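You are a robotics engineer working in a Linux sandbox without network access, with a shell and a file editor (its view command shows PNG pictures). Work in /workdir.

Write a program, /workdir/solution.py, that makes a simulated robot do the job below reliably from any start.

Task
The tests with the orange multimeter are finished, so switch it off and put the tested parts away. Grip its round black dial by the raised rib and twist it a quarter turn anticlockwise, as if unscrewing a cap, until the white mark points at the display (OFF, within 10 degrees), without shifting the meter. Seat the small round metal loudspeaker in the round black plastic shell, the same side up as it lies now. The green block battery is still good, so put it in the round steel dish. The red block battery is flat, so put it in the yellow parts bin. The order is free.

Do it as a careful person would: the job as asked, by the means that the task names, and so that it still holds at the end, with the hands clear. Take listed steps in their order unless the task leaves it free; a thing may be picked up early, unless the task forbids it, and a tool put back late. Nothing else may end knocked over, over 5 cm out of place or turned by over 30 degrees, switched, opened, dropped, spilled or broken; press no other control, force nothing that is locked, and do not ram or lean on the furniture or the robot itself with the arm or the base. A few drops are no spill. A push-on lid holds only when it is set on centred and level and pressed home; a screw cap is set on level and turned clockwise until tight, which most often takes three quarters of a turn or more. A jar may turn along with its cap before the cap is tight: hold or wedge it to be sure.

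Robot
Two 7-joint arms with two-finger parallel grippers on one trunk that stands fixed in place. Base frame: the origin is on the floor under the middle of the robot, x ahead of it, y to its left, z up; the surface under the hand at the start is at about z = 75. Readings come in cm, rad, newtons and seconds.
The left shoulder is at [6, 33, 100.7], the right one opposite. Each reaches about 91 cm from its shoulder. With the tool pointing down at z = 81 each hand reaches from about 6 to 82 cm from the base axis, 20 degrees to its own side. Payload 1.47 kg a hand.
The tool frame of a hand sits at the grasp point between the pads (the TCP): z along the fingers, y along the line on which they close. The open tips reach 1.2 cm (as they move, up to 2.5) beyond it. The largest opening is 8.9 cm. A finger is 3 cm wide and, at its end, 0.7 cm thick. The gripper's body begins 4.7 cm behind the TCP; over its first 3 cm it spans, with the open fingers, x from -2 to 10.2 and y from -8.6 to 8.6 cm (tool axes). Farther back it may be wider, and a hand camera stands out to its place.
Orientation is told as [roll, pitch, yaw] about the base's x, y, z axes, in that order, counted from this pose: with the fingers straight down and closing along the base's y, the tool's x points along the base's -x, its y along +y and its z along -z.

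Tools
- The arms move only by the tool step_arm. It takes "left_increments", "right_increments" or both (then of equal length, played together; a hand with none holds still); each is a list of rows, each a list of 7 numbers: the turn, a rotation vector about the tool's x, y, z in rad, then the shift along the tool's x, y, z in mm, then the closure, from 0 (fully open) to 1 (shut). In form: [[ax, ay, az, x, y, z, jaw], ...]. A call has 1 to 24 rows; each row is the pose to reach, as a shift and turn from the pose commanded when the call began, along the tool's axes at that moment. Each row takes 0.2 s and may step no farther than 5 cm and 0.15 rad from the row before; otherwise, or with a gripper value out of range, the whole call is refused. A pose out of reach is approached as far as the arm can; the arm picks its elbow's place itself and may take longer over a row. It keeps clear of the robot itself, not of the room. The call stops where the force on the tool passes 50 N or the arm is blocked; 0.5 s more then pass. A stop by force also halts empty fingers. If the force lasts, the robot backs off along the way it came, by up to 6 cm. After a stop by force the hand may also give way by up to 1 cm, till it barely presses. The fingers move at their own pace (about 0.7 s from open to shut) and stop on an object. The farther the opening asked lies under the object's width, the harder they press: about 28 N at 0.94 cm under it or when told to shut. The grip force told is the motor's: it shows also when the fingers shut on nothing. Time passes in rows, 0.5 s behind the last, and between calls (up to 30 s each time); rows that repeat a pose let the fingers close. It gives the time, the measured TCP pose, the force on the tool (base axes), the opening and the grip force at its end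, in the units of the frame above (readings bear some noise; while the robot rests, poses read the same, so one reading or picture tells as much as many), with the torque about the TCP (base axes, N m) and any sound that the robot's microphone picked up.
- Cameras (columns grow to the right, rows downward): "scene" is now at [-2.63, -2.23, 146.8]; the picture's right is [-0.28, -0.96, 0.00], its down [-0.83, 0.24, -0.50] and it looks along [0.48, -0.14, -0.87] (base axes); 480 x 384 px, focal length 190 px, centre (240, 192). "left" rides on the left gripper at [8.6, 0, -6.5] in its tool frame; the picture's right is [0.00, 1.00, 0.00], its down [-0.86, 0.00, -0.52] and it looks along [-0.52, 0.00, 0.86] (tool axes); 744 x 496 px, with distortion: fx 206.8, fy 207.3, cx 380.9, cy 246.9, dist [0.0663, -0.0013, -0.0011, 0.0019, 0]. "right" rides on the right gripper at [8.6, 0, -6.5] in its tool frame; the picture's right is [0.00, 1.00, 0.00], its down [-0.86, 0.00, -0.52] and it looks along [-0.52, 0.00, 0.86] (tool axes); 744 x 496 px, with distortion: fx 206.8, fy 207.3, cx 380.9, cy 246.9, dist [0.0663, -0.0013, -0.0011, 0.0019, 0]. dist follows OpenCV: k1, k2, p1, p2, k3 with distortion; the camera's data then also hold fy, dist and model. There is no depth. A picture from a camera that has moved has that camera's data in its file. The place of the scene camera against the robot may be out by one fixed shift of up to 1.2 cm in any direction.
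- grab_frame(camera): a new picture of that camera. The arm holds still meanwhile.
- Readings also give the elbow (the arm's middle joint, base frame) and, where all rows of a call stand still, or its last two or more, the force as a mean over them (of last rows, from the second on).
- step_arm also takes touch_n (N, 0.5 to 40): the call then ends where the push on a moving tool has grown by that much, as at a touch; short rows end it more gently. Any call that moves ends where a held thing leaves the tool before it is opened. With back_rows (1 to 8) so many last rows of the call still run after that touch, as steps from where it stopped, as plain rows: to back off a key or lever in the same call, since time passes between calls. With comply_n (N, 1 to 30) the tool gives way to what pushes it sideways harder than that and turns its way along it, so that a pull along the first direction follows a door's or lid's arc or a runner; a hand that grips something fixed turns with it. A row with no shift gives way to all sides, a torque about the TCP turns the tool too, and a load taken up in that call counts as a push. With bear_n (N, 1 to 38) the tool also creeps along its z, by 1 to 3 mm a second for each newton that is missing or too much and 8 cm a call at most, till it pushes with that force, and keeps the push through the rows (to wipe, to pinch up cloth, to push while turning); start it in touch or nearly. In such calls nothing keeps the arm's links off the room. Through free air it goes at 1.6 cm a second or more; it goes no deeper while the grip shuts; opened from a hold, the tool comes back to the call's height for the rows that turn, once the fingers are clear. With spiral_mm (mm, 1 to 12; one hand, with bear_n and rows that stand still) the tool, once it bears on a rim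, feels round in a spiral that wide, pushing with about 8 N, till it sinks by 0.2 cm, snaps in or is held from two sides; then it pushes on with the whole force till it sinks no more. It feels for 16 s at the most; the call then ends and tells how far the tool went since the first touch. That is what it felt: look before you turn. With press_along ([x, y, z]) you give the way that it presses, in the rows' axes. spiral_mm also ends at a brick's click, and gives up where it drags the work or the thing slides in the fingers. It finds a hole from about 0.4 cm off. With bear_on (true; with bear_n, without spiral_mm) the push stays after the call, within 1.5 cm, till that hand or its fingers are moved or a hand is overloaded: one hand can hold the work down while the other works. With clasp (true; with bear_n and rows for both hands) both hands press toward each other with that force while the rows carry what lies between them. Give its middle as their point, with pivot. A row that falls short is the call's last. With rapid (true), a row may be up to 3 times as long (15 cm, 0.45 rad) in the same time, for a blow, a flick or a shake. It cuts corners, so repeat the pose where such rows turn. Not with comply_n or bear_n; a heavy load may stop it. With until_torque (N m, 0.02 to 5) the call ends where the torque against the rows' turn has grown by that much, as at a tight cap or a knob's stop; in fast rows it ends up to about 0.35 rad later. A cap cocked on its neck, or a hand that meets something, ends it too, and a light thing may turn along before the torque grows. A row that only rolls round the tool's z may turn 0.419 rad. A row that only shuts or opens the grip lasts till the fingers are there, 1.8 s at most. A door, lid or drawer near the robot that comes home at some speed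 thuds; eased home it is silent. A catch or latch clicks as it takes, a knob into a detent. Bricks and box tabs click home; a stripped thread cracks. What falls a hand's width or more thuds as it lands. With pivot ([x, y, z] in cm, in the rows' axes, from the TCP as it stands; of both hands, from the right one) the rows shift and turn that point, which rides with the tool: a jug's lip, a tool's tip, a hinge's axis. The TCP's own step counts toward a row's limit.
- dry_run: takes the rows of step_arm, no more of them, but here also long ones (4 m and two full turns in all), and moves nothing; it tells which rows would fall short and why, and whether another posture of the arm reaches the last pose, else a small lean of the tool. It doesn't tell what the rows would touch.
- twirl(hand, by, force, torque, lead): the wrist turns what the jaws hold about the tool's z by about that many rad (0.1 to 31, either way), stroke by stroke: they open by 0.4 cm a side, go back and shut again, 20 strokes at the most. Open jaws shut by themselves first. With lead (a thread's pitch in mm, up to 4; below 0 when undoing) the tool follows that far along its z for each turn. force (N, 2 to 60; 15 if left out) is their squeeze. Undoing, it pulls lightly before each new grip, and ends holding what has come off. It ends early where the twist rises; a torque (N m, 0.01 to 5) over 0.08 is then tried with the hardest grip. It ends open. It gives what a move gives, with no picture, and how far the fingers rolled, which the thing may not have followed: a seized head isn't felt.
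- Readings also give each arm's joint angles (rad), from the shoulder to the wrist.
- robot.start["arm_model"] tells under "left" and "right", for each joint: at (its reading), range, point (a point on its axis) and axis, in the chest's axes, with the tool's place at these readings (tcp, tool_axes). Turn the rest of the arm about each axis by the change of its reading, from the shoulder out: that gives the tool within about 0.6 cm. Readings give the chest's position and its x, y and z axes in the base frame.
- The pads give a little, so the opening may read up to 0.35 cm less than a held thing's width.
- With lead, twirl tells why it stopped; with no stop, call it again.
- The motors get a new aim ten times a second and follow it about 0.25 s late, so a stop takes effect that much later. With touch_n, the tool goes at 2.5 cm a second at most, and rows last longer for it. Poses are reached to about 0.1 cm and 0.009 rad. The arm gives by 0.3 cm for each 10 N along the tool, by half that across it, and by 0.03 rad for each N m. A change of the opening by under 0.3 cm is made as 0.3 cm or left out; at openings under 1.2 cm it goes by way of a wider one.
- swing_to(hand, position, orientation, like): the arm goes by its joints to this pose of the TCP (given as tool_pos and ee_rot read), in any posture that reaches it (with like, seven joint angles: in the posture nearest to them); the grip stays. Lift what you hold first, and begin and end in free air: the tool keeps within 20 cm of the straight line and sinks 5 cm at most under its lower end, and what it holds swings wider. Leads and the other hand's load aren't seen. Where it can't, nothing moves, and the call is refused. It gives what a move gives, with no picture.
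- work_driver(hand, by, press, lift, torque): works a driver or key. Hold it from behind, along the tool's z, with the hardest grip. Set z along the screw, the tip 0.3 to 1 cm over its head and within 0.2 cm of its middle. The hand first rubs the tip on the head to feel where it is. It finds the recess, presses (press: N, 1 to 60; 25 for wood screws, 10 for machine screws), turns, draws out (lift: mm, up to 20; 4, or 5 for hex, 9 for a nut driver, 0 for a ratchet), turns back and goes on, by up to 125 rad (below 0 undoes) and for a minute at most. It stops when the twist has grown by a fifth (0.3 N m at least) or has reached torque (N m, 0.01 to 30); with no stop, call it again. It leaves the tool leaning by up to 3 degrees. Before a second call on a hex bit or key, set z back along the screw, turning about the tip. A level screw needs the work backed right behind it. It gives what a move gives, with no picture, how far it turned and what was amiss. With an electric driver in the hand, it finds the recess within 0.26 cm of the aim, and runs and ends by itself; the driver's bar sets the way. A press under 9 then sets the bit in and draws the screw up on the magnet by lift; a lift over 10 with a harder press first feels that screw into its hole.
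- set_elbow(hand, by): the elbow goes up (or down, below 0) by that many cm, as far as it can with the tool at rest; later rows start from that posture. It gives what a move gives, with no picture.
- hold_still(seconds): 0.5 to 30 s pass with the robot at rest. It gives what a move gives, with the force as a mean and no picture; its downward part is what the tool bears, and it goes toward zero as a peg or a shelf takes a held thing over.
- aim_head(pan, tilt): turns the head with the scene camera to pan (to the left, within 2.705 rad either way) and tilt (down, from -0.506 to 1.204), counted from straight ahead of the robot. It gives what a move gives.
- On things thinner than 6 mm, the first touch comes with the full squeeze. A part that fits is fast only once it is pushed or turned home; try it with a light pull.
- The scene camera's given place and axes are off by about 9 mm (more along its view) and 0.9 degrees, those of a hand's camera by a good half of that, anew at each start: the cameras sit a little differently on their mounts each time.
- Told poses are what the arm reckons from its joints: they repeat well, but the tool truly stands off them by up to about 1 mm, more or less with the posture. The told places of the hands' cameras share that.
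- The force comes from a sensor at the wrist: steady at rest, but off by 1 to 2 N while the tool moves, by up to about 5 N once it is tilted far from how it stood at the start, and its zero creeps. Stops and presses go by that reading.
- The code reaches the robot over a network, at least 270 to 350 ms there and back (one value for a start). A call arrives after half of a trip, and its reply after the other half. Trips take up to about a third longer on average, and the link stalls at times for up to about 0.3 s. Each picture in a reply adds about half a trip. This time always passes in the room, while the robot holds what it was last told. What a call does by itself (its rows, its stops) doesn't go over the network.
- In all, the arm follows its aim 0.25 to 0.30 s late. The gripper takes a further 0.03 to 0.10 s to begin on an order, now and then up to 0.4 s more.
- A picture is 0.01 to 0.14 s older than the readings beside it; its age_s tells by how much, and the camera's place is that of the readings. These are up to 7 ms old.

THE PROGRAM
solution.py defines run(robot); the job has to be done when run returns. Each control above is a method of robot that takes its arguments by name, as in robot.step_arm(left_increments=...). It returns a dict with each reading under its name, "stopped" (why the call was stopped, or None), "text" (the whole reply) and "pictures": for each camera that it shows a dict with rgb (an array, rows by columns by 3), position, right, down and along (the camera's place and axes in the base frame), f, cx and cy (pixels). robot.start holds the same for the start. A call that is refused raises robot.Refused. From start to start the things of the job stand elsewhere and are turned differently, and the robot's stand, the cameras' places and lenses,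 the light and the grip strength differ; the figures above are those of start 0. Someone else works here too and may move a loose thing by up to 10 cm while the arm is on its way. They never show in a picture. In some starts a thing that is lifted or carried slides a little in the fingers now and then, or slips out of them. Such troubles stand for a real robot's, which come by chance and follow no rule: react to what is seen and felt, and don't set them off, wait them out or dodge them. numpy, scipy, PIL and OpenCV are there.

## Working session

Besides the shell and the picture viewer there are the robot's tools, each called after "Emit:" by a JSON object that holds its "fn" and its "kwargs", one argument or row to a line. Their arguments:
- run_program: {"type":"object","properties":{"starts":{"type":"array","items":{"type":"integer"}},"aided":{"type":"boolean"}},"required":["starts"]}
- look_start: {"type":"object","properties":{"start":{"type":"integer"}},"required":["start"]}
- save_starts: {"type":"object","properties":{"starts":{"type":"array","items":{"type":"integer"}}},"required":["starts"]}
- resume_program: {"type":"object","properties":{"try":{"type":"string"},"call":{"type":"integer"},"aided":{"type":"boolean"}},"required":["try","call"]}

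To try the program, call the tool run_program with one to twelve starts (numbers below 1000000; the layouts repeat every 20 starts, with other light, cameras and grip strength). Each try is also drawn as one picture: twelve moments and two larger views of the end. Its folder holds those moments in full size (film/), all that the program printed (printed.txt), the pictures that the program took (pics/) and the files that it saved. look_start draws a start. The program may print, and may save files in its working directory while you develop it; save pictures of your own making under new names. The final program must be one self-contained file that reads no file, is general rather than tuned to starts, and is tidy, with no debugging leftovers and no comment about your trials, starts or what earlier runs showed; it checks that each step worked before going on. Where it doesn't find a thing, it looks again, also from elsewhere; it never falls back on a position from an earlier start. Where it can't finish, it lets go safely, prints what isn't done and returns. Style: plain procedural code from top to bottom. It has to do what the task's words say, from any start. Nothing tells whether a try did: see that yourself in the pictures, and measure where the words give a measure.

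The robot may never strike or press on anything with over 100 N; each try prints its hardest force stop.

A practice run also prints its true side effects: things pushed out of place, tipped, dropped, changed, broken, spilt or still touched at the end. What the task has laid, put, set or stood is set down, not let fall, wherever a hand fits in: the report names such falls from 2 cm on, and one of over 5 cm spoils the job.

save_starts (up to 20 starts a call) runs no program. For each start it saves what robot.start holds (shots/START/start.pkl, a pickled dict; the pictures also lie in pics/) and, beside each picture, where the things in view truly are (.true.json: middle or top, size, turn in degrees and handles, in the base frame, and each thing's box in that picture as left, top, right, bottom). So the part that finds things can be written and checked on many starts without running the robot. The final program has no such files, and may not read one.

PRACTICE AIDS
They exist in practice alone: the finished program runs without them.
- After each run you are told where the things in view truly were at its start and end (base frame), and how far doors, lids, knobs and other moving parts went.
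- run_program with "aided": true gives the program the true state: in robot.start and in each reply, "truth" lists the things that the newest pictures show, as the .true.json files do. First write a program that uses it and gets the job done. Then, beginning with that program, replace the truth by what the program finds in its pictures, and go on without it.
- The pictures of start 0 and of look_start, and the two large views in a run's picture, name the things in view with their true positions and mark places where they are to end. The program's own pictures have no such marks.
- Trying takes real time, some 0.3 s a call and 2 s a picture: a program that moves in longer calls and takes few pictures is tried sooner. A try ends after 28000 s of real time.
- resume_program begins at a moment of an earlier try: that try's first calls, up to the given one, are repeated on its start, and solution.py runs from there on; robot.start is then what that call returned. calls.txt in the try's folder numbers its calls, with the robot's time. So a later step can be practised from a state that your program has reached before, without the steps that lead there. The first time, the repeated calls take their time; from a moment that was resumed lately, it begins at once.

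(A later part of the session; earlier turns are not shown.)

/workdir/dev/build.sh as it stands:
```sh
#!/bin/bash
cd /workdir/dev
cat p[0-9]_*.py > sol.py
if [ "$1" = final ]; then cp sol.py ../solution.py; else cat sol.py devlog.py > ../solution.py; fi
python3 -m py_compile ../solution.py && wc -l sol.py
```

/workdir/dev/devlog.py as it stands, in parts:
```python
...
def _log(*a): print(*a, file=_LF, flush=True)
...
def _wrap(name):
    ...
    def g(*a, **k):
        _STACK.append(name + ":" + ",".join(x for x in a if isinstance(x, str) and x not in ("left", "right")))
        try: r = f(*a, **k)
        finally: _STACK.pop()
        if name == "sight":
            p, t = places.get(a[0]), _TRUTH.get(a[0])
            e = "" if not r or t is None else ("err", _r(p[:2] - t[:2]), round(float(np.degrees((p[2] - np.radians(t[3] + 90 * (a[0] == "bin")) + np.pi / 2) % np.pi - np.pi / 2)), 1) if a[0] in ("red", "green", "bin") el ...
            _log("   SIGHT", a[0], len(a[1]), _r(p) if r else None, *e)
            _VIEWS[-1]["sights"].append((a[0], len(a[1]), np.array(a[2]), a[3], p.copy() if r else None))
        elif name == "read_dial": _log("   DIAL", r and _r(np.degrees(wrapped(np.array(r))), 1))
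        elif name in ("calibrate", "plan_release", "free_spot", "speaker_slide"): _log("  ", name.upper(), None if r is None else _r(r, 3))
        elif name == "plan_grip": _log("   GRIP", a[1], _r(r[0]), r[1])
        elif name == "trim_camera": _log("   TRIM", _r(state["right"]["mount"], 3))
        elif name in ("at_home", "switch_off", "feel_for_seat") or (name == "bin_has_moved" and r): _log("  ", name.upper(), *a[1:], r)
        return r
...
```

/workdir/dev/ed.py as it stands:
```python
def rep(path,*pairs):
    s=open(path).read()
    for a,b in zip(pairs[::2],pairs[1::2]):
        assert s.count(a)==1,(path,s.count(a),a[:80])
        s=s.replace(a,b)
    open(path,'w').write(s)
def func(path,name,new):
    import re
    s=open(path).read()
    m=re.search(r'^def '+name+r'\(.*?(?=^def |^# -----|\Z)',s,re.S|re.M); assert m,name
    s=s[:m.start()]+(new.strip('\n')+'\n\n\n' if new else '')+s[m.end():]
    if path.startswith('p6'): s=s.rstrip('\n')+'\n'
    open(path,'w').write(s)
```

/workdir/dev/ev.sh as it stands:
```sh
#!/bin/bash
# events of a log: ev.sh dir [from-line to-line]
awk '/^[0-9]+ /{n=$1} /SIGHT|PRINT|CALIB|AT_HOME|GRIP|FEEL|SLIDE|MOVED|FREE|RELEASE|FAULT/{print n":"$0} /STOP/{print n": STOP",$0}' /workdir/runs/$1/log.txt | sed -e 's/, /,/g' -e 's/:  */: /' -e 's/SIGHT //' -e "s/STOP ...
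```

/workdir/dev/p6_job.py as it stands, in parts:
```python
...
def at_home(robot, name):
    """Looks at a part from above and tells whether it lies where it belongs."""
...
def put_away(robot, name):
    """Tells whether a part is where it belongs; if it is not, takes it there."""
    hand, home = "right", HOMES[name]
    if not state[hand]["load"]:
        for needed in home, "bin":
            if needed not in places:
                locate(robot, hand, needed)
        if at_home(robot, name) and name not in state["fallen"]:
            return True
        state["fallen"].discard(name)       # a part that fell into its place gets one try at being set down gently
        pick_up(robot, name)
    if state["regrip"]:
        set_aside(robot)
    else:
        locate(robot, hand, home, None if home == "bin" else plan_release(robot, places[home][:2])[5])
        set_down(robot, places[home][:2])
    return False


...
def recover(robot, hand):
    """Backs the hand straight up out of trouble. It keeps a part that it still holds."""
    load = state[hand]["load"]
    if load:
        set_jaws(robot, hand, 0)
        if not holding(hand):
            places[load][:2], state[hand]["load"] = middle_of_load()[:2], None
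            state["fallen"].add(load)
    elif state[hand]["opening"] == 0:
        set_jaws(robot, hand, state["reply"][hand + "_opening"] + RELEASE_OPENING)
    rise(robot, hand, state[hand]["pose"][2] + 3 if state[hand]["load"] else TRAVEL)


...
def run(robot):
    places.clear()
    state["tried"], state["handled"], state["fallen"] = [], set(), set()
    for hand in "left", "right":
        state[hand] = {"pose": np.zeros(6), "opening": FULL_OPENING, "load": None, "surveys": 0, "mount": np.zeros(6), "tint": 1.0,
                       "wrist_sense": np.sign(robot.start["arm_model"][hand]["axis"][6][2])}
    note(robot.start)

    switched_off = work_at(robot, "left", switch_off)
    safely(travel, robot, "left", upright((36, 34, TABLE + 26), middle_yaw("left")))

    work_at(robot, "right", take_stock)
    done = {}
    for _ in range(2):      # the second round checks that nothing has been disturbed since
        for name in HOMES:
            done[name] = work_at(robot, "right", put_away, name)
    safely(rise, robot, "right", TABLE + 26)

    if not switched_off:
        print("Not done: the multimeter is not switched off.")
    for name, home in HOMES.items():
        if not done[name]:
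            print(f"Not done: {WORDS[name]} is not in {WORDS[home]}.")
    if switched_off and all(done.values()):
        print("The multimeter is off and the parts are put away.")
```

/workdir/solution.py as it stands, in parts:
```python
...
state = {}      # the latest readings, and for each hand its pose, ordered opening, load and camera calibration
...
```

Emit:
{"fn": "run_program", "kwargs": {
  "starts": [500005,612346,733347,844449,955553,166674],
  "aided": true
}}

```text
start 500005: the program ran to its end; ended at 1253 s after 691 calls; force stops 0; side effects: spare speaker tipped; picture: runs/017_start500005/film.png
truly, at the start (base frame, cm): multimeter dial middle [39.5, 25.0, 78.4], turned to 90.0 degrees (shut 0.0, open 90.0); spare loudspeaker middle [55.5, -23.2, 75.9], turned 105.0 degrees; round speaker shell middle [53.4, -12.7, 75.8], turned -159.0 degrees; green nine volt battery middle [69.6, -23.3, 75.8], turned -144.0 degrees; screw dish top [39.5, -17.2, 76.4], turned -89.0 degrees; red nine volt battery middle [36.5, -29.1, 75.8], turned 157.0 degrees; scrap box top [53.0, -44.0, 75.4], turned -90.0 degrees; parts bin middle [53.0, -44.0, 81.2], turned -90.0 degrees; black probe middle [50.0, 3.0, 75.7], turned 8.0 degrees; red probe middle [48.5, -0.5, 75.7], turned 8.0 degrees; small motor middle [52.7, 9.6, 76.0], turned -122.0 degrees; cut mains lead middle [50.0, 10.2, 75.4]; black test lead middle [37.3, 9.3, 75.9]; red test lead middle [36.2, 4.4, 75.7]; roll of clear tape middle [40.0, 14.2, 75.9], turned -90.0 degrees; red lead plug middle [36.1, 18.5, 79.0], turned -53.0 degrees
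truly, at the end (base frame, cm): multimeter dial middle [39.5, 25.0, 78.4], turned to 0.1 degrees (shut 0.0, open 90.0); spare loudspeaker middle [50.3, -12.6, 76.1], turned 91.0 degrees; round speaker shell middle [55.0, -12.8, 75.8], turned -158.0 degrees; green nine volt battery middle [39.1, -17.5, 77.2], turned 180.0 degrees; screw dish top [39.2, -17.4, 76.4], turned -93.0 degrees; red nine volt battery middle [50.4, -44.1, 76.2], turned 180.0 degrees; scrap box top [53.0, -44.0, 75.4], turned -90.0 degrees; parts bin middle [53.0, -44.0, 81.3], turned -90.0 degrees; black lead plug middle [35.0, 19.9, 79.0], turned -53.0 degrees; meter hold button middle [44.6, 24.9, 78.3], slid to -0.0 (shut 0.0, open 0.2); multimeter middle [40.5, 25.7, 77.0], turned -53.0 degrees; red lead plug middle [36.1, 18.5, 79.0], turned -53.0 degrees; power jack middle [43.1, 17.7, 75.4], turned -110.0 degrees; charging port board middle [47.7, 19.5, 75.2], turned -108.0 degrees; toothbrush middle [72.5, -38.0, 75.8], turned -82.0 degrees; roll of clear tape middle [40.0, 14.2, 75.9], turned -90.0 degrees
truly, parts that move: multimeter dial turns from 0 (shut) to 90 (open) degrees: 90 at the start, -1.1 to 90 on the way, 0.1 at the end; meter hold button slides from 0 (shut) to 2 (open) mm: -0 at the start, -0 to -0 on the way, -0 at the end; glue gun trigger slides from 0 (shut) to 11 (open) mm: -0 at the start, -0 to -0 on the way, -0 at the end; speaker key slides from 0 (shut) to 2 (open) mm: -0 at the start, -0 to -0 on the way, -0 at the end; hash key slides from 0 (shut) to 2 (open) mm: -0 at the start, -0 to -0 on the way, -0 at the end; redial key slides from 0 (shut) to 2 (open) mm: -0 at the start, -0 to -0 on the way, -0 at the end; small spray bottle trigger turns from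 0 (shut) to 20 (open) degrees: -0 at the start, -0 to -0 on the way, -0 at the end
FAULTS dict_values(['droplate', 'drop', 'slide'])
Trouble: FAULT the thing left the tool
Not seen in this look over the bench: the loudspeaker
Trouble: the loudspeaker was not found
Not seen in this look over the bench: the loudspeaker
Trouble: the loudspeaker was not found

start 612346: the program ran to its end; ended at 450 s after 267 calls; force stops 0; side effects: battery green was dropped, not set down; green nine volt battery was let fall 6 cm into its place; picture: runs/017_start612346/film.png
truly, at the start (base frame, cm): multimeter dial middle [34.5, 25.0, 78.4], turned to 90.0 degrees (shut 0.0, open 90.0); spare loudspeaker middle [58.9, -30.8, 75.9], turned -83.0 degrees; round speaker shell middle [52.4, -14.3, 75.8], turned -89.0 degrees; green nine volt battery middle [42.4, -35.3, 75.8], turned 44.0 degrees; screw dish top [35.6, -17.7, 76.4], turned 176.0 degrees; red nine volt battery middle [49.4, -7.1, 75.8], turned -35.0 degrees; scrap box top [44.8, -48.3, 75.4], turned 92.0 degrees; parts bin middle [44.8, -48.3, 81.2], turned 92.0 degrees; black probe middle [45.0, 3.0, 75.7], turned 8.0 degrees; small motor middle [47.7, 9.6, 76.0], turned -122.0 degrees; red probe middle [43.5, -0.5, 75.7], turned 8.0 degrees; cut mains lead middle [45.0, 10.2, 75.4]; glue gun cord middle [51.8, 16.2, 75.7]; charging plug middle [59.2, 4.0, 75.3], turned 10.0 degrees; black test lead middle [32.3, 9.3, 75.9]; roll of clear tape middle [35.0, 14.2, 75.9], turned -90.0 degrees
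truly, at the end (base frame, cm): multimeter dial middle [34.6, 25.1, 78.4], turned to 0.1 degrees (shut 0.0, open 90.0); spare loudspeaker middle [53.7, -12.9, 76.8], turned -99.0 degrees; round speaker shell middle [53.7, -12.9, 75.8], turned -101.0 degrees; green nine volt battery middle [35.7, -18.1, 77.2], turned -55.0 degrees; screw dish top [35.6, -17.7, 76.4], turned 177.0 degrees; red nine volt battery middle [43.9, -48.5, 76.2], turned 2.0 degrees; scrap box top [44.8, -48.3, 75.4], turned 92.0 degrees; parts bin middle [44.8, -48.3, 81.3], turned 92.0 degrees; meter hold button middle [39.7, 25.0, 78.3], slid to -0.0 (shut 0.0, open 0.2); multimeter middle [35.6, 25.8, 77.0], turned -53.0 degrees; black lead plug middle [30.1, 20.0, 79.0], turned -53.0 degrees; red lead plug middle [31.2, 18.6, 79.0], turned -53.0 degrees; blue screwdriver middle [46.3, 37.9, 75.9], turned 174.0 degrees; charging port board middle [42.7, 19.5, 75.2], turned -108.0 degrees; power jack middle [38.1, 17.7, 75.4], turned -110.0 degrees; ribbon cable middle [50.0, 47.3, 76.9], its own corners [[47.1, 49.7, 76.2], [47.0, 45.1, 76.2], [51.6, 45.0, 78.8], [51.6, 49.6, 78.8]], 47% lying open
truly, parts that move: multimeter dial turns from 0 (shut) to 90 (open) degrees: 90 at the start, -0.8 to 90 on the way, 0.1 at the end; meter hold button slides from 0 (shut) to 2 (open) mm: -0 at the start, -0 to -0 on the way, -0 at the end; glue gun trigger slides from 0 (shut) to 11 (open) mm: -0 at the start, -0 to -0 on the way, -0 at the end; speaker key slides from 0 (shut) to 2 (open) mm: -0 at the start, -0 to -0 on the way, -0 at the end; hash key slides from 0 (shut) to 2 (open) mm: -0 at the start, -0 to -0 on the way, -0 at the end; redial key slides from 0 (shut) to 2 (open) mm: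 -0 at the start, -0 to -0 on the way, -0 at the end; zero key slides from 0 (shut) to 2 (open) mm: -0 at the start, -0 to -0 on the way, -0 at the end; small spray bottle trigger turns from 0 (shut) to 20 (open) degrees: -0 at the start, -0 to -0 on the way, -0 at the end
FAULTS dict_values(['drop', 'drop', 'moved'])
Trouble: FAULT the thing left the tool
Trouble: the fingers met something before they were around the loudspeaker
Trouble: the fingers met something before they were around the loudspeaker
Trouble: FAULT the thing left the tool
Trouble: the red battery has been moved

start 733347: the program ran to its end; ended at 308 s after 202 calls; force stops 0; side effects: none; picture: runs/017_start733347/film.png
truly, at the start (base frame, cm): multimeter dial middle [34.5, 25.0, 78.4], turned to 90.0 degrees (shut 0.0, open 90.0); spare loudspeaker middle [59.2, -30.3, 75.9], turned 14.0 degrees; round speaker shell middle [51.0, -9.0, 75.8], turned -90.0 degrees; green nine volt battery middle [38.0, -27.5, 75.8], turned 1.0 degrees; screw dish top [38.0, -17.0, 76.4], turned -90.0 degrees; red nine volt battery middle [50.2, -17.8, 75.8], turned -157.0 degrees; scrap box top [38.3, -44.2, 75.4], turned 101.0 degrees; parts bin middle [38.3, -44.2, 81.2], turned 101.0 degrees; black probe middle [45.0, 3.0, 75.7], turned 8.0 degrees; red probe middle [43.5, -0.5, 75.7], turned 8.0 degrees; small motor middle [47.7, 9.6, 76.0], turned -122.0 degrees; small spray bottle trigger middle [77.0, -46.9, 93.0], turned to -0.0 degrees (shut 0.0, open 20.0); cut mains lead middle [45.0, 10.2, 75.4]; charging plug middle [59.2, 4.0, 75.3], turned 10.0 degrees; red test lead middle [31.2, 4.4, 75.7]; glue gun cord middle [51.8, 16.2, 75.7]
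truly, at the end (base frame, cm): multimeter dial middle [34.5, 25.0, 78.4], turned to 0.1 degrees (shut 0.0, open 90.0); spare loudspeaker middle [51.1, -9.0, 76.8], turned 41.0 degrees; round speaker shell middle [51.1, -9.0, 75.8], turned -90.0 degrees; green nine volt battery middle [38.6, -16.1, 77.2], turned -28.0 degrees; screw dish top [38.0, -17.0, 76.4], turned -90.0 degrees; red nine volt battery middle [37.5, -44.3, 76.2], turned -169.0 degrees; scrap box top [38.3, -44.2, 75.4], turned 101.0 degrees; parts bin middle [38.3, -44.2, 81.3], turned 101.0 degrees; meter hold button middle [39.6, 25.0, 78.3], slid to -0.0 (shut 0.0, open 0.2); multimeter middle [35.5, 25.8, 77.0], turned -53.0 degrees; black lead plug middle [30.0, 19.9, 79.0], turned -53.0 degrees; red lead plug middle [31.1, 18.5, 79.0], turned -53.0 degrees; blue screwdriver middle [46.3, 37.9, 75.9], turned 174.0 degrees; power jack middle [38.1, 17.7, 75.4], turned -110.0 degrees; charging port board middle [42.7, 19.5, 75.2], turned -108.0 degrees; ribbon cable middle [50.0, 47.3, 76.9], its own corners [[47.1, 49.7, 76.2], [47.0, 45.1, 76.2], [51.6, 45.0, 78.8], [51.6, 49.6, 78.8]], 47% lying open
truly, parts that move: multimeter dial turns from 0 (shut) to 90 (open) degrees: 90 at the start, -1 to 90 on the way, 0.1 at the end; small spray bottle trigger turns from 0 (shut) to 20 (open) degrees: -0 at the start, -0 to -0 on the way, -0 at the end; meter hold button slides from 0 (shut) to 2 (open) mm: -0 at the start, -0 to -0 on the way, -0 at the end; glue gun trigger slides from 0 (shut) to 11 (open) mm: -0 at the start, -0 to -0 on the way, -0 at the end; speaker key slides from 0 (shut) to 2 (open) mm: -0 at the start, -0 to -0 on the way, -0 at the end; hash key slides from 0 (shut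) to 2 (open) mm: -0 at the start, -0 to -0 on the way, -0 at the end; redial key slides from 0 (shut) to 2 (open) mm: -0 at the start, -0 to -0 on the way, -0 at the end; zero key slides from 0 (shut) to 2 (open) mm: -0 at the start, -0 to -0 on the way, -0 at the end
FAULTS dict_values(['miss', 'slide', 'slidez'])
Trouble: the fingers did not close properly on the loudspeaker
Trouble: stopped in row 2 (right hand): the held thing left the tool; the comma
The last look did not show the green battery
The multimeter is off and the parts are put away.

start 844449: the program ran to its end; ended at 304 s after 198 calls; force stops 0; side effects: none; picture: runs/017_start844449/film.png
truly, at the start (base frame, cm): multimeter dial middle [29.5, 25.0, 78.4], turned to 90.0 degrees (shut 0.0, open 90.0); spare loudspeaker middle [52.1, -27.4, 75.9], turned 143.0 degrees; round speaker shell middle [46.4, -10.0, 75.8], turned 15.0 degrees; green nine volt battery middle [25.0, -33.2, 75.8], turned 13.0 degrees; screw dish top [32.4, -21.0, 76.4], turned 4.0 degrees; red nine volt battery middle [44.2, -23.3, 75.8], turned -133.0 degrees; scrap box top [43.0, -44.0, 75.4], turned -90.0 degrees; parts bin middle [43.0, -44.0, 81.2], turned -90.0 degrees; small spray bottle trigger middle [72.0, -46.9, 93.0], turned to -0.0 degrees (shut 0.0, open 20.0); red probe middle [38.5, -0.5, 75.7], turned 8.0 degrees; black probe middle [40.0, 3.0, 75.7], turned 8.0 degrees; small motor middle [42.7, 9.6, 76.0], turned -122.0 degrees; cut mains lead middle [40.0, 10.2, 75.4]; red test lead middle [26.2, 4.4, 75.7]; small spray bottle middle [71.0, -44.0, 86.2], turned 110.0 degrees; black test lead middle [27.3, 9.3, 75.9]
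truly, at the end (base frame, cm): multimeter dial middle [29.5, 25.0, 78.4], turned to 0.2 degrees (shut 0.0, open 90.0); spare loudspeaker middle [46.4, -10.1, 76.8], turned 144.0 degrees; round speaker shell middle [46.4, -10.0, 75.8], turned 15.0 degrees; green nine volt battery middle [32.3, -21.5, 77.2], turned 13.0 degrees; screw dish top [32.4, -21.0, 76.4], turned 4.0 degrees; red nine volt battery middle [40.5, -44.2, 76.2], turned -180.0 degrees; scrap box top [43.0, -44.0, 75.4], turned -90.0 degrees; parts bin middle [43.0, -44.0, 81.3], turned -90.0 degrees; meter hold button middle [34.6, 24.9, 78.3], slid to -0.0 (shut 0.0, open 0.2); multimeter middle [30.5, 25.7, 77.0], turned -53.0 degrees; blue screwdriver middle [41.3, 37.9, 75.9], turned 174.0 degrees; black lead plug middle [25.0, 19.9, 79.0], turned -53.0 degrees; red lead plug middle [26.0, 18.4, 79.0], turned -53.0 degrees; glue gun middle [49.2, 25.0, 76.5], turned -68.0 degrees; ribbon cable middle [45.0, 47.3, 76.9], its own corners [[42.1, 49.7, 76.2], [42.0, 45.1, 76.2], [46.6, 45.0, 78.8], [46.6, 49.6, 78.8]], 47% lying open; glue gun trigger middle [49.5, 25.9, 76.5], slid to -0.0 (shut 0.0, open 1.1)
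truly, parts that move: multimeter dial turns from 0 (shut) to 90 (open) degrees: 90 at the start, -0.5 to 90 on the way, 0.2 at the end; small spray bottle trigger turns from 0 (shut) to 20 (open) degrees: -0 at the start, -0 to -0 on the way, -0 at the end; meter hold button slides from 0 (shut) to 2 (open) mm: -0 at the start, -0 to -0 on the way, -0 at the end; glue gun trigger slides from 0 (shut) to 11 (open) mm: -0 at the start, -0 to -0 on the way, -0 at the end; speaker key slides from 0 (shut) to 2 (open) mm: -0 at the start, -0 to -0 on the way, -0 at the end; hash key slides from 0 (shut) to 2 (open) mm: -0 at the start, -0 to -0 on the way, -0 at the end; redial key slides from 0 (shut) to 2 (open) mm: -0 at the start, -0 to -0 on the way, -0 at the end; pause key slides from 0 (shut) to 2 (open) mm: -0 at the start, -0 to -0 on the way, -0 at the end
FAULTS dict_values(['droplate', 'slidez', 'moved'])
Trouble: FAULT the thing left the tool
Trouble: the red battery has been moved
The multimeter is off and the parts are put away.

start 955553: the program ran to its end; ended at 1200 s after 703 calls; force stops 0; side effects: battery green on the floor; battery green was dropped, not set down; battery red was dropped, not set down; red nine volt battery was let fall 10 cm into its place; picture: runs/017_start955553/film.png
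truly, at the start (base frame, cm): multimeter dial middle [29.5, 25.0, 78.4], turned to 90.0 degrees (shut 0.0, open 90.0); spare loudspeaker middle [52.8, -27.0, 75.9], turned -79.0 degrees; round speaker shell middle [46.0, -9.0, 75.8], turned -90.0 degrees; green nine volt battery middle [26.0, -38.9, 75.8], turned 128.0 degrees; screw dish top [31.0, -18.6, 76.4], turned -43.0 degrees; red nine volt battery middle [46.9, -18.9, 75.8], turned -87.0 degrees; scrap box top [46.6, -42.4, 75.4], turned 90.0 degrees; black probe middle [40.0, 3.0, 75.7], turned 8.0 degrees; small motor middle [42.7, 9.6, 76.0], turned -122.0 degrees; red probe middle [38.5, -0.5, 75.7], turned 8.0 degrees; charging plug middle [54.2, 4.0, 75.3], turned 10.0 degrees; cut mains lead middle [40.0, 10.2, 75.4]; phone charger middle [62.0, -5.4, 77.1], turned -70.0 degrees; glue gun cord middle [46.8, 16.2, 75.7]; charging cable middle [57.4, -12.0, 75.2]; red test lead middle [26.2, 4.4, 75.7]
truly, at the end (base frame, cm): multimeter dial middle [29.5, 25.0, 78.4], turned to 0.1 degrees (shut 0.0, open 90.0); spare loudspeaker middle [46.0, -9.0, 76.8], turned -44.0 degrees; round speaker shell middle [46.0, -9.0, 75.8], turned -90.0 degrees; screw dish top [31.0, -18.6, 76.4], turned -43.0 degrees; red nine volt battery middle [46.9, -42.5, 76.2], turned 177.0 degrees; scrap box top [46.6, -42.4, 75.4], turned 90.0 degrees; parts bin middle [46.6, -42.4, 81.3], turned 90.0 degrees; meter hold button middle [34.5, 24.9, 78.3], slid to -0.0 (shut 0.0, open 0.2); multimeter middle [30.4, 25.7, 77.0], turned -53.0 degrees; blue screwdriver middle [41.3, 37.9, 75.9], turned 174.0 degrees; black lead plug middle [24.9, 19.9, 79.0], turned -53.0 degrees; red lead plug middle [26.0, 18.4, 79.0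], turned -53.0 degrees; glue gun middle [49.2, 25.0, 76.5], turned -68.0 degrees; glue gun trigger middle [49.5, 25.9, 76.5], slid to -0.0 (shut 0.0, open 1.1); ribbon cable middle [45.0, 47.3, 76.9], its own corners [[42.1, 49.7, 76.2], [42.0, 45.1, 76.2], [46.6, 45.0, 78.8], [46.6, 49.6, 78.8]], 47% lying open; charging port board middle [37.7, 19.5, 75.2], turned -108.0 degrees
truly, parts that move: multimeter dial turns from 0 (shut) to 90 (open) degrees: 90 at the start, -0.8 to 90 on the way, 0.1 at the end; meter hold button slides from 0 (shut) to 2 (open) mm: -0 at the start, -0 to -0 on the way, -0 at the end; glue gun trigger slides from 0 (shut) to 11 (open) mm: -0 at the start, -0 to -0 on the way, -0 at the end; speaker key slides from 0 (shut) to 2 (open) mm: -0 at the start, -0 to -0 on the way, -0 at the end; redial key slides from 0 (shut) to 2 (open) mm: -0 at the start, -0 to -0 on the way, -0 at the end; pause key slides from 0 (shut) to 2 (open) mm: -0 at the start, -0 to -0 on the way, -0 at the end; nine key slides from 0 (shut) to 2 (open) mm: -0 at the start, -0 to -0 on the way, -0 at the end; flash key slides from 0 (shut) to 2 (open) mm: -0 at the start, -0 to -0 on the way, -0 at the end
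FAULTS dict_values(['moved', 'drop', 'droplate'])
Trouble: the loudspeaker has been moved
Trouble: stopped in row 1 (right hand): the held thing left the tool; the comma
Trouble: FAULT the thing left the tool
Not seen in this look over the bench: the green battery
Trouble: the green battery was not found

start 166674: the program ran to its end; ended at 372 s after 227 calls; force stops 0; side effects: battery red was dropped, not set down; red nine volt battery was let fall 19 cm into its place; picture: runs/017_start166674/film.png
truly, at the start (base frame, cm): multimeter dial middle [39.5, 25.0, 78.4], turned to 90.0 degrees (shut 0.0, open 90.0); spare loudspeaker middle [64.8, -32.1, 75.9], turned 90.0 degrees; round speaker shell middle [56.0, -9.0, 75.8], turned -90.0 degrees; green nine volt battery middle [50.2, -30.6, 75.8], turned -111.0 degrees; screw dish top [43.0, -17.0, 76.4], turned -90.0 degrees; red nine volt battery middle [65.1, -23.1, 75.8], turned 118.0 degrees; scrap box top [49.4, -44.8, 75.4], turned 85.0 degrees; parts bin middle [49.4, -44.8, 81.2], turned 85.0 degrees; black probe middle [50.0, 3.0, 75.7], turned 8.0 degrees; small motor middle [52.7, 9.6, 76.0], turned -122.0 degrees; cut mains lead middle [50.0, 10.2, 75.4]; red probe middle [48.5, -0.5, 75.7], turned 8.0 degrees; red lead plug middle [36.1, 18.5, 79.0], turned -53.0 degrees; black test lead middle [37.3, 9.3, 75.9]; roll of clear tape middle [40.0, 14.2, 75.9], turned -90.0 degrees; red test lead middle [36.2, 4.4, 75.7]
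truly, at the end (base frame, cm): multimeter dial middle [39.6, 25.1, 78.4], turned to 0.2 degrees (shut 0.0, open 90.0); spare loudspeaker middle [56.1, -9.1, 76.8], turned 85.0 degrees; round speaker shell middle [56.1, -9.1, 75.8], turned -91.0 degrees; green nine volt battery middle [42.9, -17.3, 77.2], turned -125.0 degrees; screw dish top [43.0, -17.0, 76.4], turned -90.0 degrees; red nine volt battery middle [48.6, -45.0, 76.2], turned 175.0 degrees; scrap box top [49.4, -44.8, 75.4], turned 85.0 degrees; parts bin middle [49.4, -44.8, 81.3], turned 85.0 degrees; black lead plug middle [35.1, 20.0, 79.0], turned -53.0 degrees; meter hold button middle [44.7, 25.0, 78.3], slid to -0.0 (shut 0.0, open 0.2); multimeter middle [40.6, 25.8, 77.0], turned -53.0 degrees; red lead plug middle [36.1, 18.5, 79.0], turned -53.0 degrees; power jack middle [43.1, 17.7, 75.4], turned -110.0 degrees; charging port board middle [47.7, 19.5, 75.2], turned -108.0 degrees; roll of clear tape middle [40.0, 14.2, 75.9], turned -90.0 degrees; blue screwdriver middle [51.3, 37.9, 75.9], turned 174.0 degrees
truly, parts that move: multimeter dial turns from 0 (shut) to 90 (open) degrees: 90 at the start, -1 to 90 on the way, 0.2 at the end; meter hold button slides from 0 (shut) to 2 (open) mm: -0 at the start, -0 to -0 on the way, -0 at the end; glue gun trigger slides from 0 (shut) to 11 (open) mm: -0 at the start, -0 to -0 on the way, -0 at the end; speaker key slides from 0 (shut) to 2 (open) mm: -0 at the start, -0 to -0 on the way, -0 at the end; hash key slides from 0 (shut) to 2 (open) mm: -0 at the start, -0 to -0 on the way, -0 at the end; small spray bottle trigger turns from 0 (shut) to 20 (open) degrees: -0 at the start, -0 to -0 on the way, -0 at the end
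FAULTS dict_values(['slidez', 'slidez', 'drop'])
Trouble: the loudspeaker did not come to rest where it should
Trouble: FAULT the thing left the tool
The last look did not show the red battery
The multimeter is off and the parts are put away.
```

```bash
cd /workdir/dev; ls /workdir/runs | tail -8; for s in 733347 955553; do n=$(grep -n "Trouble: stopped in row" /workdir/runs/017_start$s/log.txt | head -1 | cut -d: -f1); sed -n "$((n-7)),$((n+12))p" /workdir/runs/017_start$s/log.txt | sed -e 's/, /,/g' | cut -c1-250; echo ------; done
```

```text
016_start308
016_start318
017_start166674
017_start500005
017_start612346
017_start733347
017_start844449
017_start955553
85 grab_frame {'camera': 'right'}
   SIGHT speaker 1 [58.6,-31.35,0.0] err [-0.0,0.05] 
86 t 142.6 r 8 {'touch_n': 4} [58.57,-31.32,80.24] [0.002,0.0,2.623] op 4.07 F [-0.1,0.0,0.3] E124 
87 t 145.6 r 11 {'touch_n': 2.5} [58.63,-31.31,78.41] [-0.007,-0.002,2.616] op 4.07 F [-0.1,-0.1,0.5] E123 STOP ose now lies on the row's line,as far along as the tool got
88 t 146.7 r 1  [58.67,-31.31,78.55] [0.002,0.0,2.616] op 4.07 F [-0.2,-0.1,0.4] E124 
89 t 147.9 r 1  [58.64,-31.3,78.53] [0.002,0.0,2.616] op 2.68 F [-0.3,-0.1,0.2] E124  speaker=[58.7,-31.3,76.0,4.0,0]
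90 t 149.3 r 2  [58.67,-31.28,81.54] [0.002,0.0,2.616] op 0.0 F [-0.2,-0.1,0.3] E125 STOP ng left the tool; the commanded pose is now the measured one speaker=[58.8,-31.1,75.9,6.0,0]
PRINT Trouble: stopped in row 2 (right hand): the held thing left the tool; the commanded pose is now the measured one
91 t 150.3 r 1  [58.68,-31.29,81.54] [0.002,0.0,2.616] op 0.0 F [-0.1,-0.2,0.2] E125 
92 t 153.0 r 9  [58.65,-31.31,93.99] [0.002,0.0,2.616] op 0.0 F [-0.2,-0.3,0.1] E128 
94 t 154.7 r 2  [52.51,-27.72,94.04] [0.002,0.002,2.615] op 0.0 F [0.0,-0.2,0.6] E130 
95 grab_frame {'camera': 'right'}
   SIGHT speaker 1 [58.86,-31.04,0.0] err [0.06,0.06] 
   AT_HOME speaker False
   GRIP speaker [58.86,-31.04,78.19,0.0,0.0,2.62] 2.7
97 t 157.1 r 1  [52.54,-27.72,94.04] [0.002,0.0,2.616] op 4.11 F [0.0,-0.3,0.4] E130 
98 t 158.3 r 2  [58.87,-31.02,93.96] [0.002,-0.002,2.616] op 4.11 F [-0.3,0.2,0.6] E128 
99 t 163.1 r 20 {'touch_n': 4} [58.84,-31.06,84.18] [0.002,0.0,2.616] op 4.11 F [-0.1,-0.3,0.4] E125 
100 grab_frame {'camera': 'right'}
   SIGHT speaker 1 [58.87,-31.07,0.0] err [0.07,0.03] 
------
75 t 131.0 r 11 {'touch_n': 2.5} [53.01,-27.03,78.44] [-0.004,0.003,2.62] op 4.08 F [-0.1,0.1,0.7] E126 STOP ose now lies on the row's line,as far along as the tool got
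76 t 132.1 r 1  [53.02,-26.91,78.55] [0.008,0.001,2.62] op 4.08 F [0.0,0.5,-0.3] E126 
77 t 133.6 r 1  [53.01,-26.92,78.54] [0.009,0.0,2.611] op 2.65 F [0.1,0.5,-0.1] E126  speaker=[52.9,-26.9,76.0,-79.0,0]
78 t 134.8 r 2  [52.99,-26.94,81.58] [0.009,0.0,2.611] op 2.65 F [-0.3,0.1,-0.6] E127  speaker=[52.9,-26.9,79.0,-79.0,0]
   PLAN_RELEASE [46.217,-8.95,79.44,0.009,0.0,2.611]
81 t 136.7 r 1  [52.98,-26.98,82.51] [0.009,0.002,2.609] op 2.11 F [0.1,0.0,-0.4] E127  speaker=[53.4,-26.8,76.0,-74.0,1]
82 t 137.6 r 11  [52.92,-26.7,82.51] [0.009,0.0,2.611] op 0.0 F [0.3,0.4,-0.2] E127 STOP ng left the tool; the commanded pose is now the measured one speaker=[53.5,-26.8,75.9,-74.0,0]
PRINT Trouble: stopped in row 1 (right hand): the held thing left the tool; the commanded pose is now the measured one
83 t 138.6 r 1  [52.93,-26.7,82.52] [0.009,0.0,2.611] op 0.0 F [0.1,0.2,-0.3] E127 
84 t 141.0 r 8  [52.88,-26.72,93.97] [0.009,0.002,2.609] op 0.0 F [0.2,0.0,-0.3] E130 
86 t 142.8 r 2  [46.8,-23.1,94.03] [0.0,0.0,2.609] op 0.0 F [-0.1,0.3,0.2] E130 
87 grab_frame {'camera': 'right'}
   SIGHT speaker 1 [53.69,-26.76,0.0] err [0.19,0.04] 
   AT_HOME speaker False
   GRIP speaker [53.69,-26.76,78.19,0.0,0.0,2.62] 2.7
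89 t 145.3 r 1  [46.8,-23.16,94.02] [0.0,0.0,2.609] op 4.08 F [-0.2,0.3,-0.1] E130 
90 t 147.4 r 2  [53.69,-26.68,94.05] [0.002,0.002,2.62] op 4.08 F [0.0,-0.1,0.0] E130 
91 t 148.4 r 1  [53.69,-26.78,93.96] [0.002,0.0,2.62] op 4.08 F [0.0,-0.1,0.0] E130 
92 t 154.1 r 20 {'touch_n': 4} [53.73,-26.8,84.16] [-0.005,-0.005,2.619] op 4.08 F [0.3,0.6,0.1] E128 
93 grab_frame {'camera': 'right'}
------
```

```bash
cd /workdir/dev && W=150 ./ev.sh 017_start612346 14 70; echo; n=$(grep -n "Trouble: FAULT" /workdir/runs/017_start500005/log.txt | head -1 | cut -d: -f1); sed -n "$((n-3)),$((n+22))p" /workdir/runs/017_start500005/log.txt | sed -e 's/, /,/g' | cut -c1-200
```

```text
52: green 7 [42.34,-35.38,0.75] err [-0.06,-0.08] -1.3
52: red 7 [49.27,-7.12,-0.61] err [-0.13,-0.02] 0.2
55: bin 1 [44.41,-48.42,0.04] err [-0.39,-0.12] 0.3
58: speaker 1 [58.81,-30.8] err [-0.09,-0.0] 
58: AT_HOME speaker False
58: GRIP speaker [58.81,-30.8,78.19,0.0,0.0,2.62] 2.7
64: speaker 1 [58.77,-30.83] err [-0.13,-0.03] 
66: STOP [58.82,-30.87,78.31] [0.0,0.0,2.618] op 4.12 F [0.5,0.1,0.2] E123 
69: PLAN_RELEASE [52.242,-14.139,79.55,0.0,0.002,2.618]
73:PRINT Trouble: FAULT the thing left the tool
78: speaker 1 [48.77,-16.86] err [0.07,0.14] 
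81: speaker 1 [48.79,-16.78] err [0.09,0.22] 
81: AT_HOME speaker False
81: GRIP speaker [47.95,-17.26,78.15,0.0,0.54,3.67] 2.7
86: speaker 1 [48.85,-16.8] err [0.15,0.2] 
88: STOP [47.93,-17.27,79.14] [0.002,0.543,-2.616] op 4.12 F [0.0,-0.3,0.6] E128  speaker=[48.6,-17.0,76.9,-94.0,21]
88:PRINT Trouble: the fingers met something before they were around the loudspeaker
92: speaker 1 [48.77,-16.95] err [0.07,0.15] 
92: AT_HOME speaker False
92: GRIP speaker [48.08,-17.64,78.15,0.0,0.54,3.93] 2.7
97: speaker 1 [48.89,-16.9] err [0.19,0.2] 
99: STOP [48.1,-17.62,79.14] [0.002,0.541,-2.354] op 4.12 F [0.3,-0.1,1.0] E129  speaker=[48.6,-17.0,76.9,-93.0,21] shell=[53.1,-13.5,75.9,-89.0,1]
99:PRINT Trouble: the fingers met something before they were around the loudspeaker
122: bin 7 [44.56,-48.48,0.02] err [-0.24,-0.18] -0.6
122: bottle 7 [75.0,-42.5]
122: dish 7 [35.4,-17.6] err [-0.2,0.1] 
122: shell 7 [53.2,-13.4] err [0.1,0.1] 
122: speaker 7 [49.0,-16.8] err [0.3,0.2] 
122: green 7 [42.28,-35.48,0.71] err [-0.12,-0.18] -3.5
122: red 7 [49.28,-7.14,-0.63] err [-0.12,-0.04] -1.3
125: bin 1 [44.43,-48.41,0.04] err [-0.37,-0.11] 0.3
128: speaker 1 [48.79,-16.74] err [0.09,0.26] 
128: AT_HOME speaker False
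128: GRIP speaker [48.79,-16.74,78.19,0.0,0.0,3.67] 2.7
133: speaker 1 [48.54,-17.02] err [-0.16,-0.02] 
135: STOP [48.81,-16.77,78.91] [-0.002,0.0,-2.62] op 4.12 F [0.4,0.3] E126  speaker=[48.7,-17.0,76.8,-92.0,18] shell=[53.2,-13.4,75.9,-89.0,1]
138: PLAN_RELEASE [53.177,-13.396,80.0,0.0,0.005,3.668]
143: shell 1 [53.82,-12.93] err [-0.18,-0.03] 
143: PLAN_RELEASE [53.792,-12.924,80.0,0.0,0.005,3.672]
146: SPEAKER_SLIDE -0.58
148: STOP [54.21,-12.66,80.49] [0.006,0.007,-2.613] op 2.67 F [0.2,0.2,-0.4] E123  speaker=[54.1,-12.9,77.6,-95.0,8] shell=[54.0,-12.8,76.0,-94.0,4]
150: STOP [53.86,-12.62,79.67] [-0.01,0.0,-2.562] op 2.65 F [0.0,0.4,0.8] E123 STOP d from two sides; the commanded pose is now the measured one speak
150: FEEL_FOR_SEAT [ 5.42921673e+01 -1.26308018e+01  8.00000000e+01  0.00000000e+00
155: speaker 1 [53.55,-12.91] err [-0.15,-0.01] 
155: shell 1 [53.54,-12.89] err [-0.16,0.01] 
155: speaker 1 [53.55,-12.91] err [-0.15,-0.01] 
155: AT_HOME speaker True
158: green 1 [42.31,-35.42,0.75] err [-0.09,-0.12] -0.8
158: AT_HOME green False
158: GRIP green [42.76,-35.0,78.07,0.0,-0.33,3.9] 2.6
163: green 1 [42.37,-35.41,0.75] err [-0.03,-0.11] -1.3
169: PLAN_RELEASE [35.854,-17.215,79.47,-0.002,-0.334,3.892]
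173:PRINT Trouble: FAULT the thing left the tool
178: green 1 [38.16,-17.5,-1.5] err [-0.04,0.1] -1.8
181: green 1 [38.13,-17.56,1.67] err [-0.07,0.04] -0.5
184: dish 1 [35.4,-17.8] err [-0.2,-0.1] 
184: AT_HOME green True

   SIGHT shell 1 [53.47,-12.75,0.0] err [0.07,-0.05] 
   PLAN_RELEASE [53.529,-12.698,79.41,-0.005,-0.003,3.13]
82 t 143.9 r 3  [46.6,-10.79,84.51] [0.0,0.0,2.868] op 6.27 F [-0.3,-0.7,0.1] E128  speaker=[50.3,-12.6,76.1,91.0,173] shell=[55.0,-12.8,75.8,-158.0,0]
PRINT Trouble: FAULT the thing left the tool
83 t 145.5 r 1  [46.59,-10.8,84.49] [0.0,0.0,2.868] op 0.0 F [-0.2,-0.6,0.2] E128 
84 t 147.8 r 7  [46.55,-10.83,94.06] [0.0,0.0,2.868] op 0.0 F [-0.2,-0.5,0.0] E130 
86 t 149.8 r 2  [39.66,-8.94,93.94] [0.0,0.004,2.869] op 0.0 F [-0.5,-0.3,0.5] E130 
87 grab_frame {'camera': 'right'}
   SIGHT speaker 1 None
89 t 156.1 r 22  [51.79,-12.27,93.93] [0.0,0.003,-0.651] op 0.0 F [-0.1,-0.2,-0.2] E129 
90 t 157.6 r 3  [53.27,-12.77,94.02] [0.0,-0.006,-0.267] op 0.0 F [-0.4,-0.3,0.3] E128 
91 grab_frame {'camera': 'right'}
   SIGHT speaker 1 None
93 t 163.9 r 22  [44.02,-24.7,99.71] [-0.002,-0.005,-3.07] op 0.0 F [-0.1,-0.3,0.1] E129 
94 t 168.2 r 17  [37.02,-33.96,104.08] [-0.002,0.002,1.065] op 0.0 F [0.1,-0.2,0.1] E123 
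95 grab_frame {'camera': 'right'}
97 t 171.9 r 8  [48.08,-36.07,103.86] [0.005,-0.005,2.101] op 0.0 F [-0.4,-0.6,0.1] E130 
98 grab_frame {'camera': 'right'}
100 t 176.3 r 11  [55.99,-30.01,104.05] [0.004,0.005,-2.787] op 0.0 F [-0.4,-0.4,0.7] E129 
101 grab_frame {'camera': 'right'}
103 t 179.9 r 8  [56.0,-12.05,99.04] [0.002,-0.005,-1.782] op 0.0 F [-0.2,-0.6,0.3] E126 
104 grab_frame {'camera': 'right'}
106 t 183.3 r 7  [44.0,-4.0,98.05] [0.0,0.0,-0.883] op 0.0 F [0.2,-0.3,0.2] E128 
107 grab_frame {'camera': 'right'}
109 t 189.4 r 20  [41.98,-3.97,98.07] [-0.005,-0.003,2.899] op 0.0 F [0.1,0.2,0.5] E130 
110 grab_frame {'camera': 'right'}
```

```bash
cd /workdir/dev && python3 - <<'EOF'
from ed import *
rep('p6_job.py','''        if at_home(robot, name) and name not in state["fallen"]:
            return True
        state["fallen"].discard(name)       # a part that fell into its place gets one try at being set down gently
''','''        if at_home(robot, name):
            return True
''','''            state["fallen"].add(load)
''','','''    state["tried"], state["handled"], state["fallen"] = [], set(), set()
''','''    state["tried"], state["handled"] = [], set()
''')
rep('devlog.py','''_log("  ", name.upper(), *a[1:], r)''','''_log("  ", name.upper(), *[x for x in a[1:] if isinstance(x, str)], r)''')
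EOF
./build.sh; grep -c "FAULT" ../solution.py
```

```text
1161 sol.py
0
```

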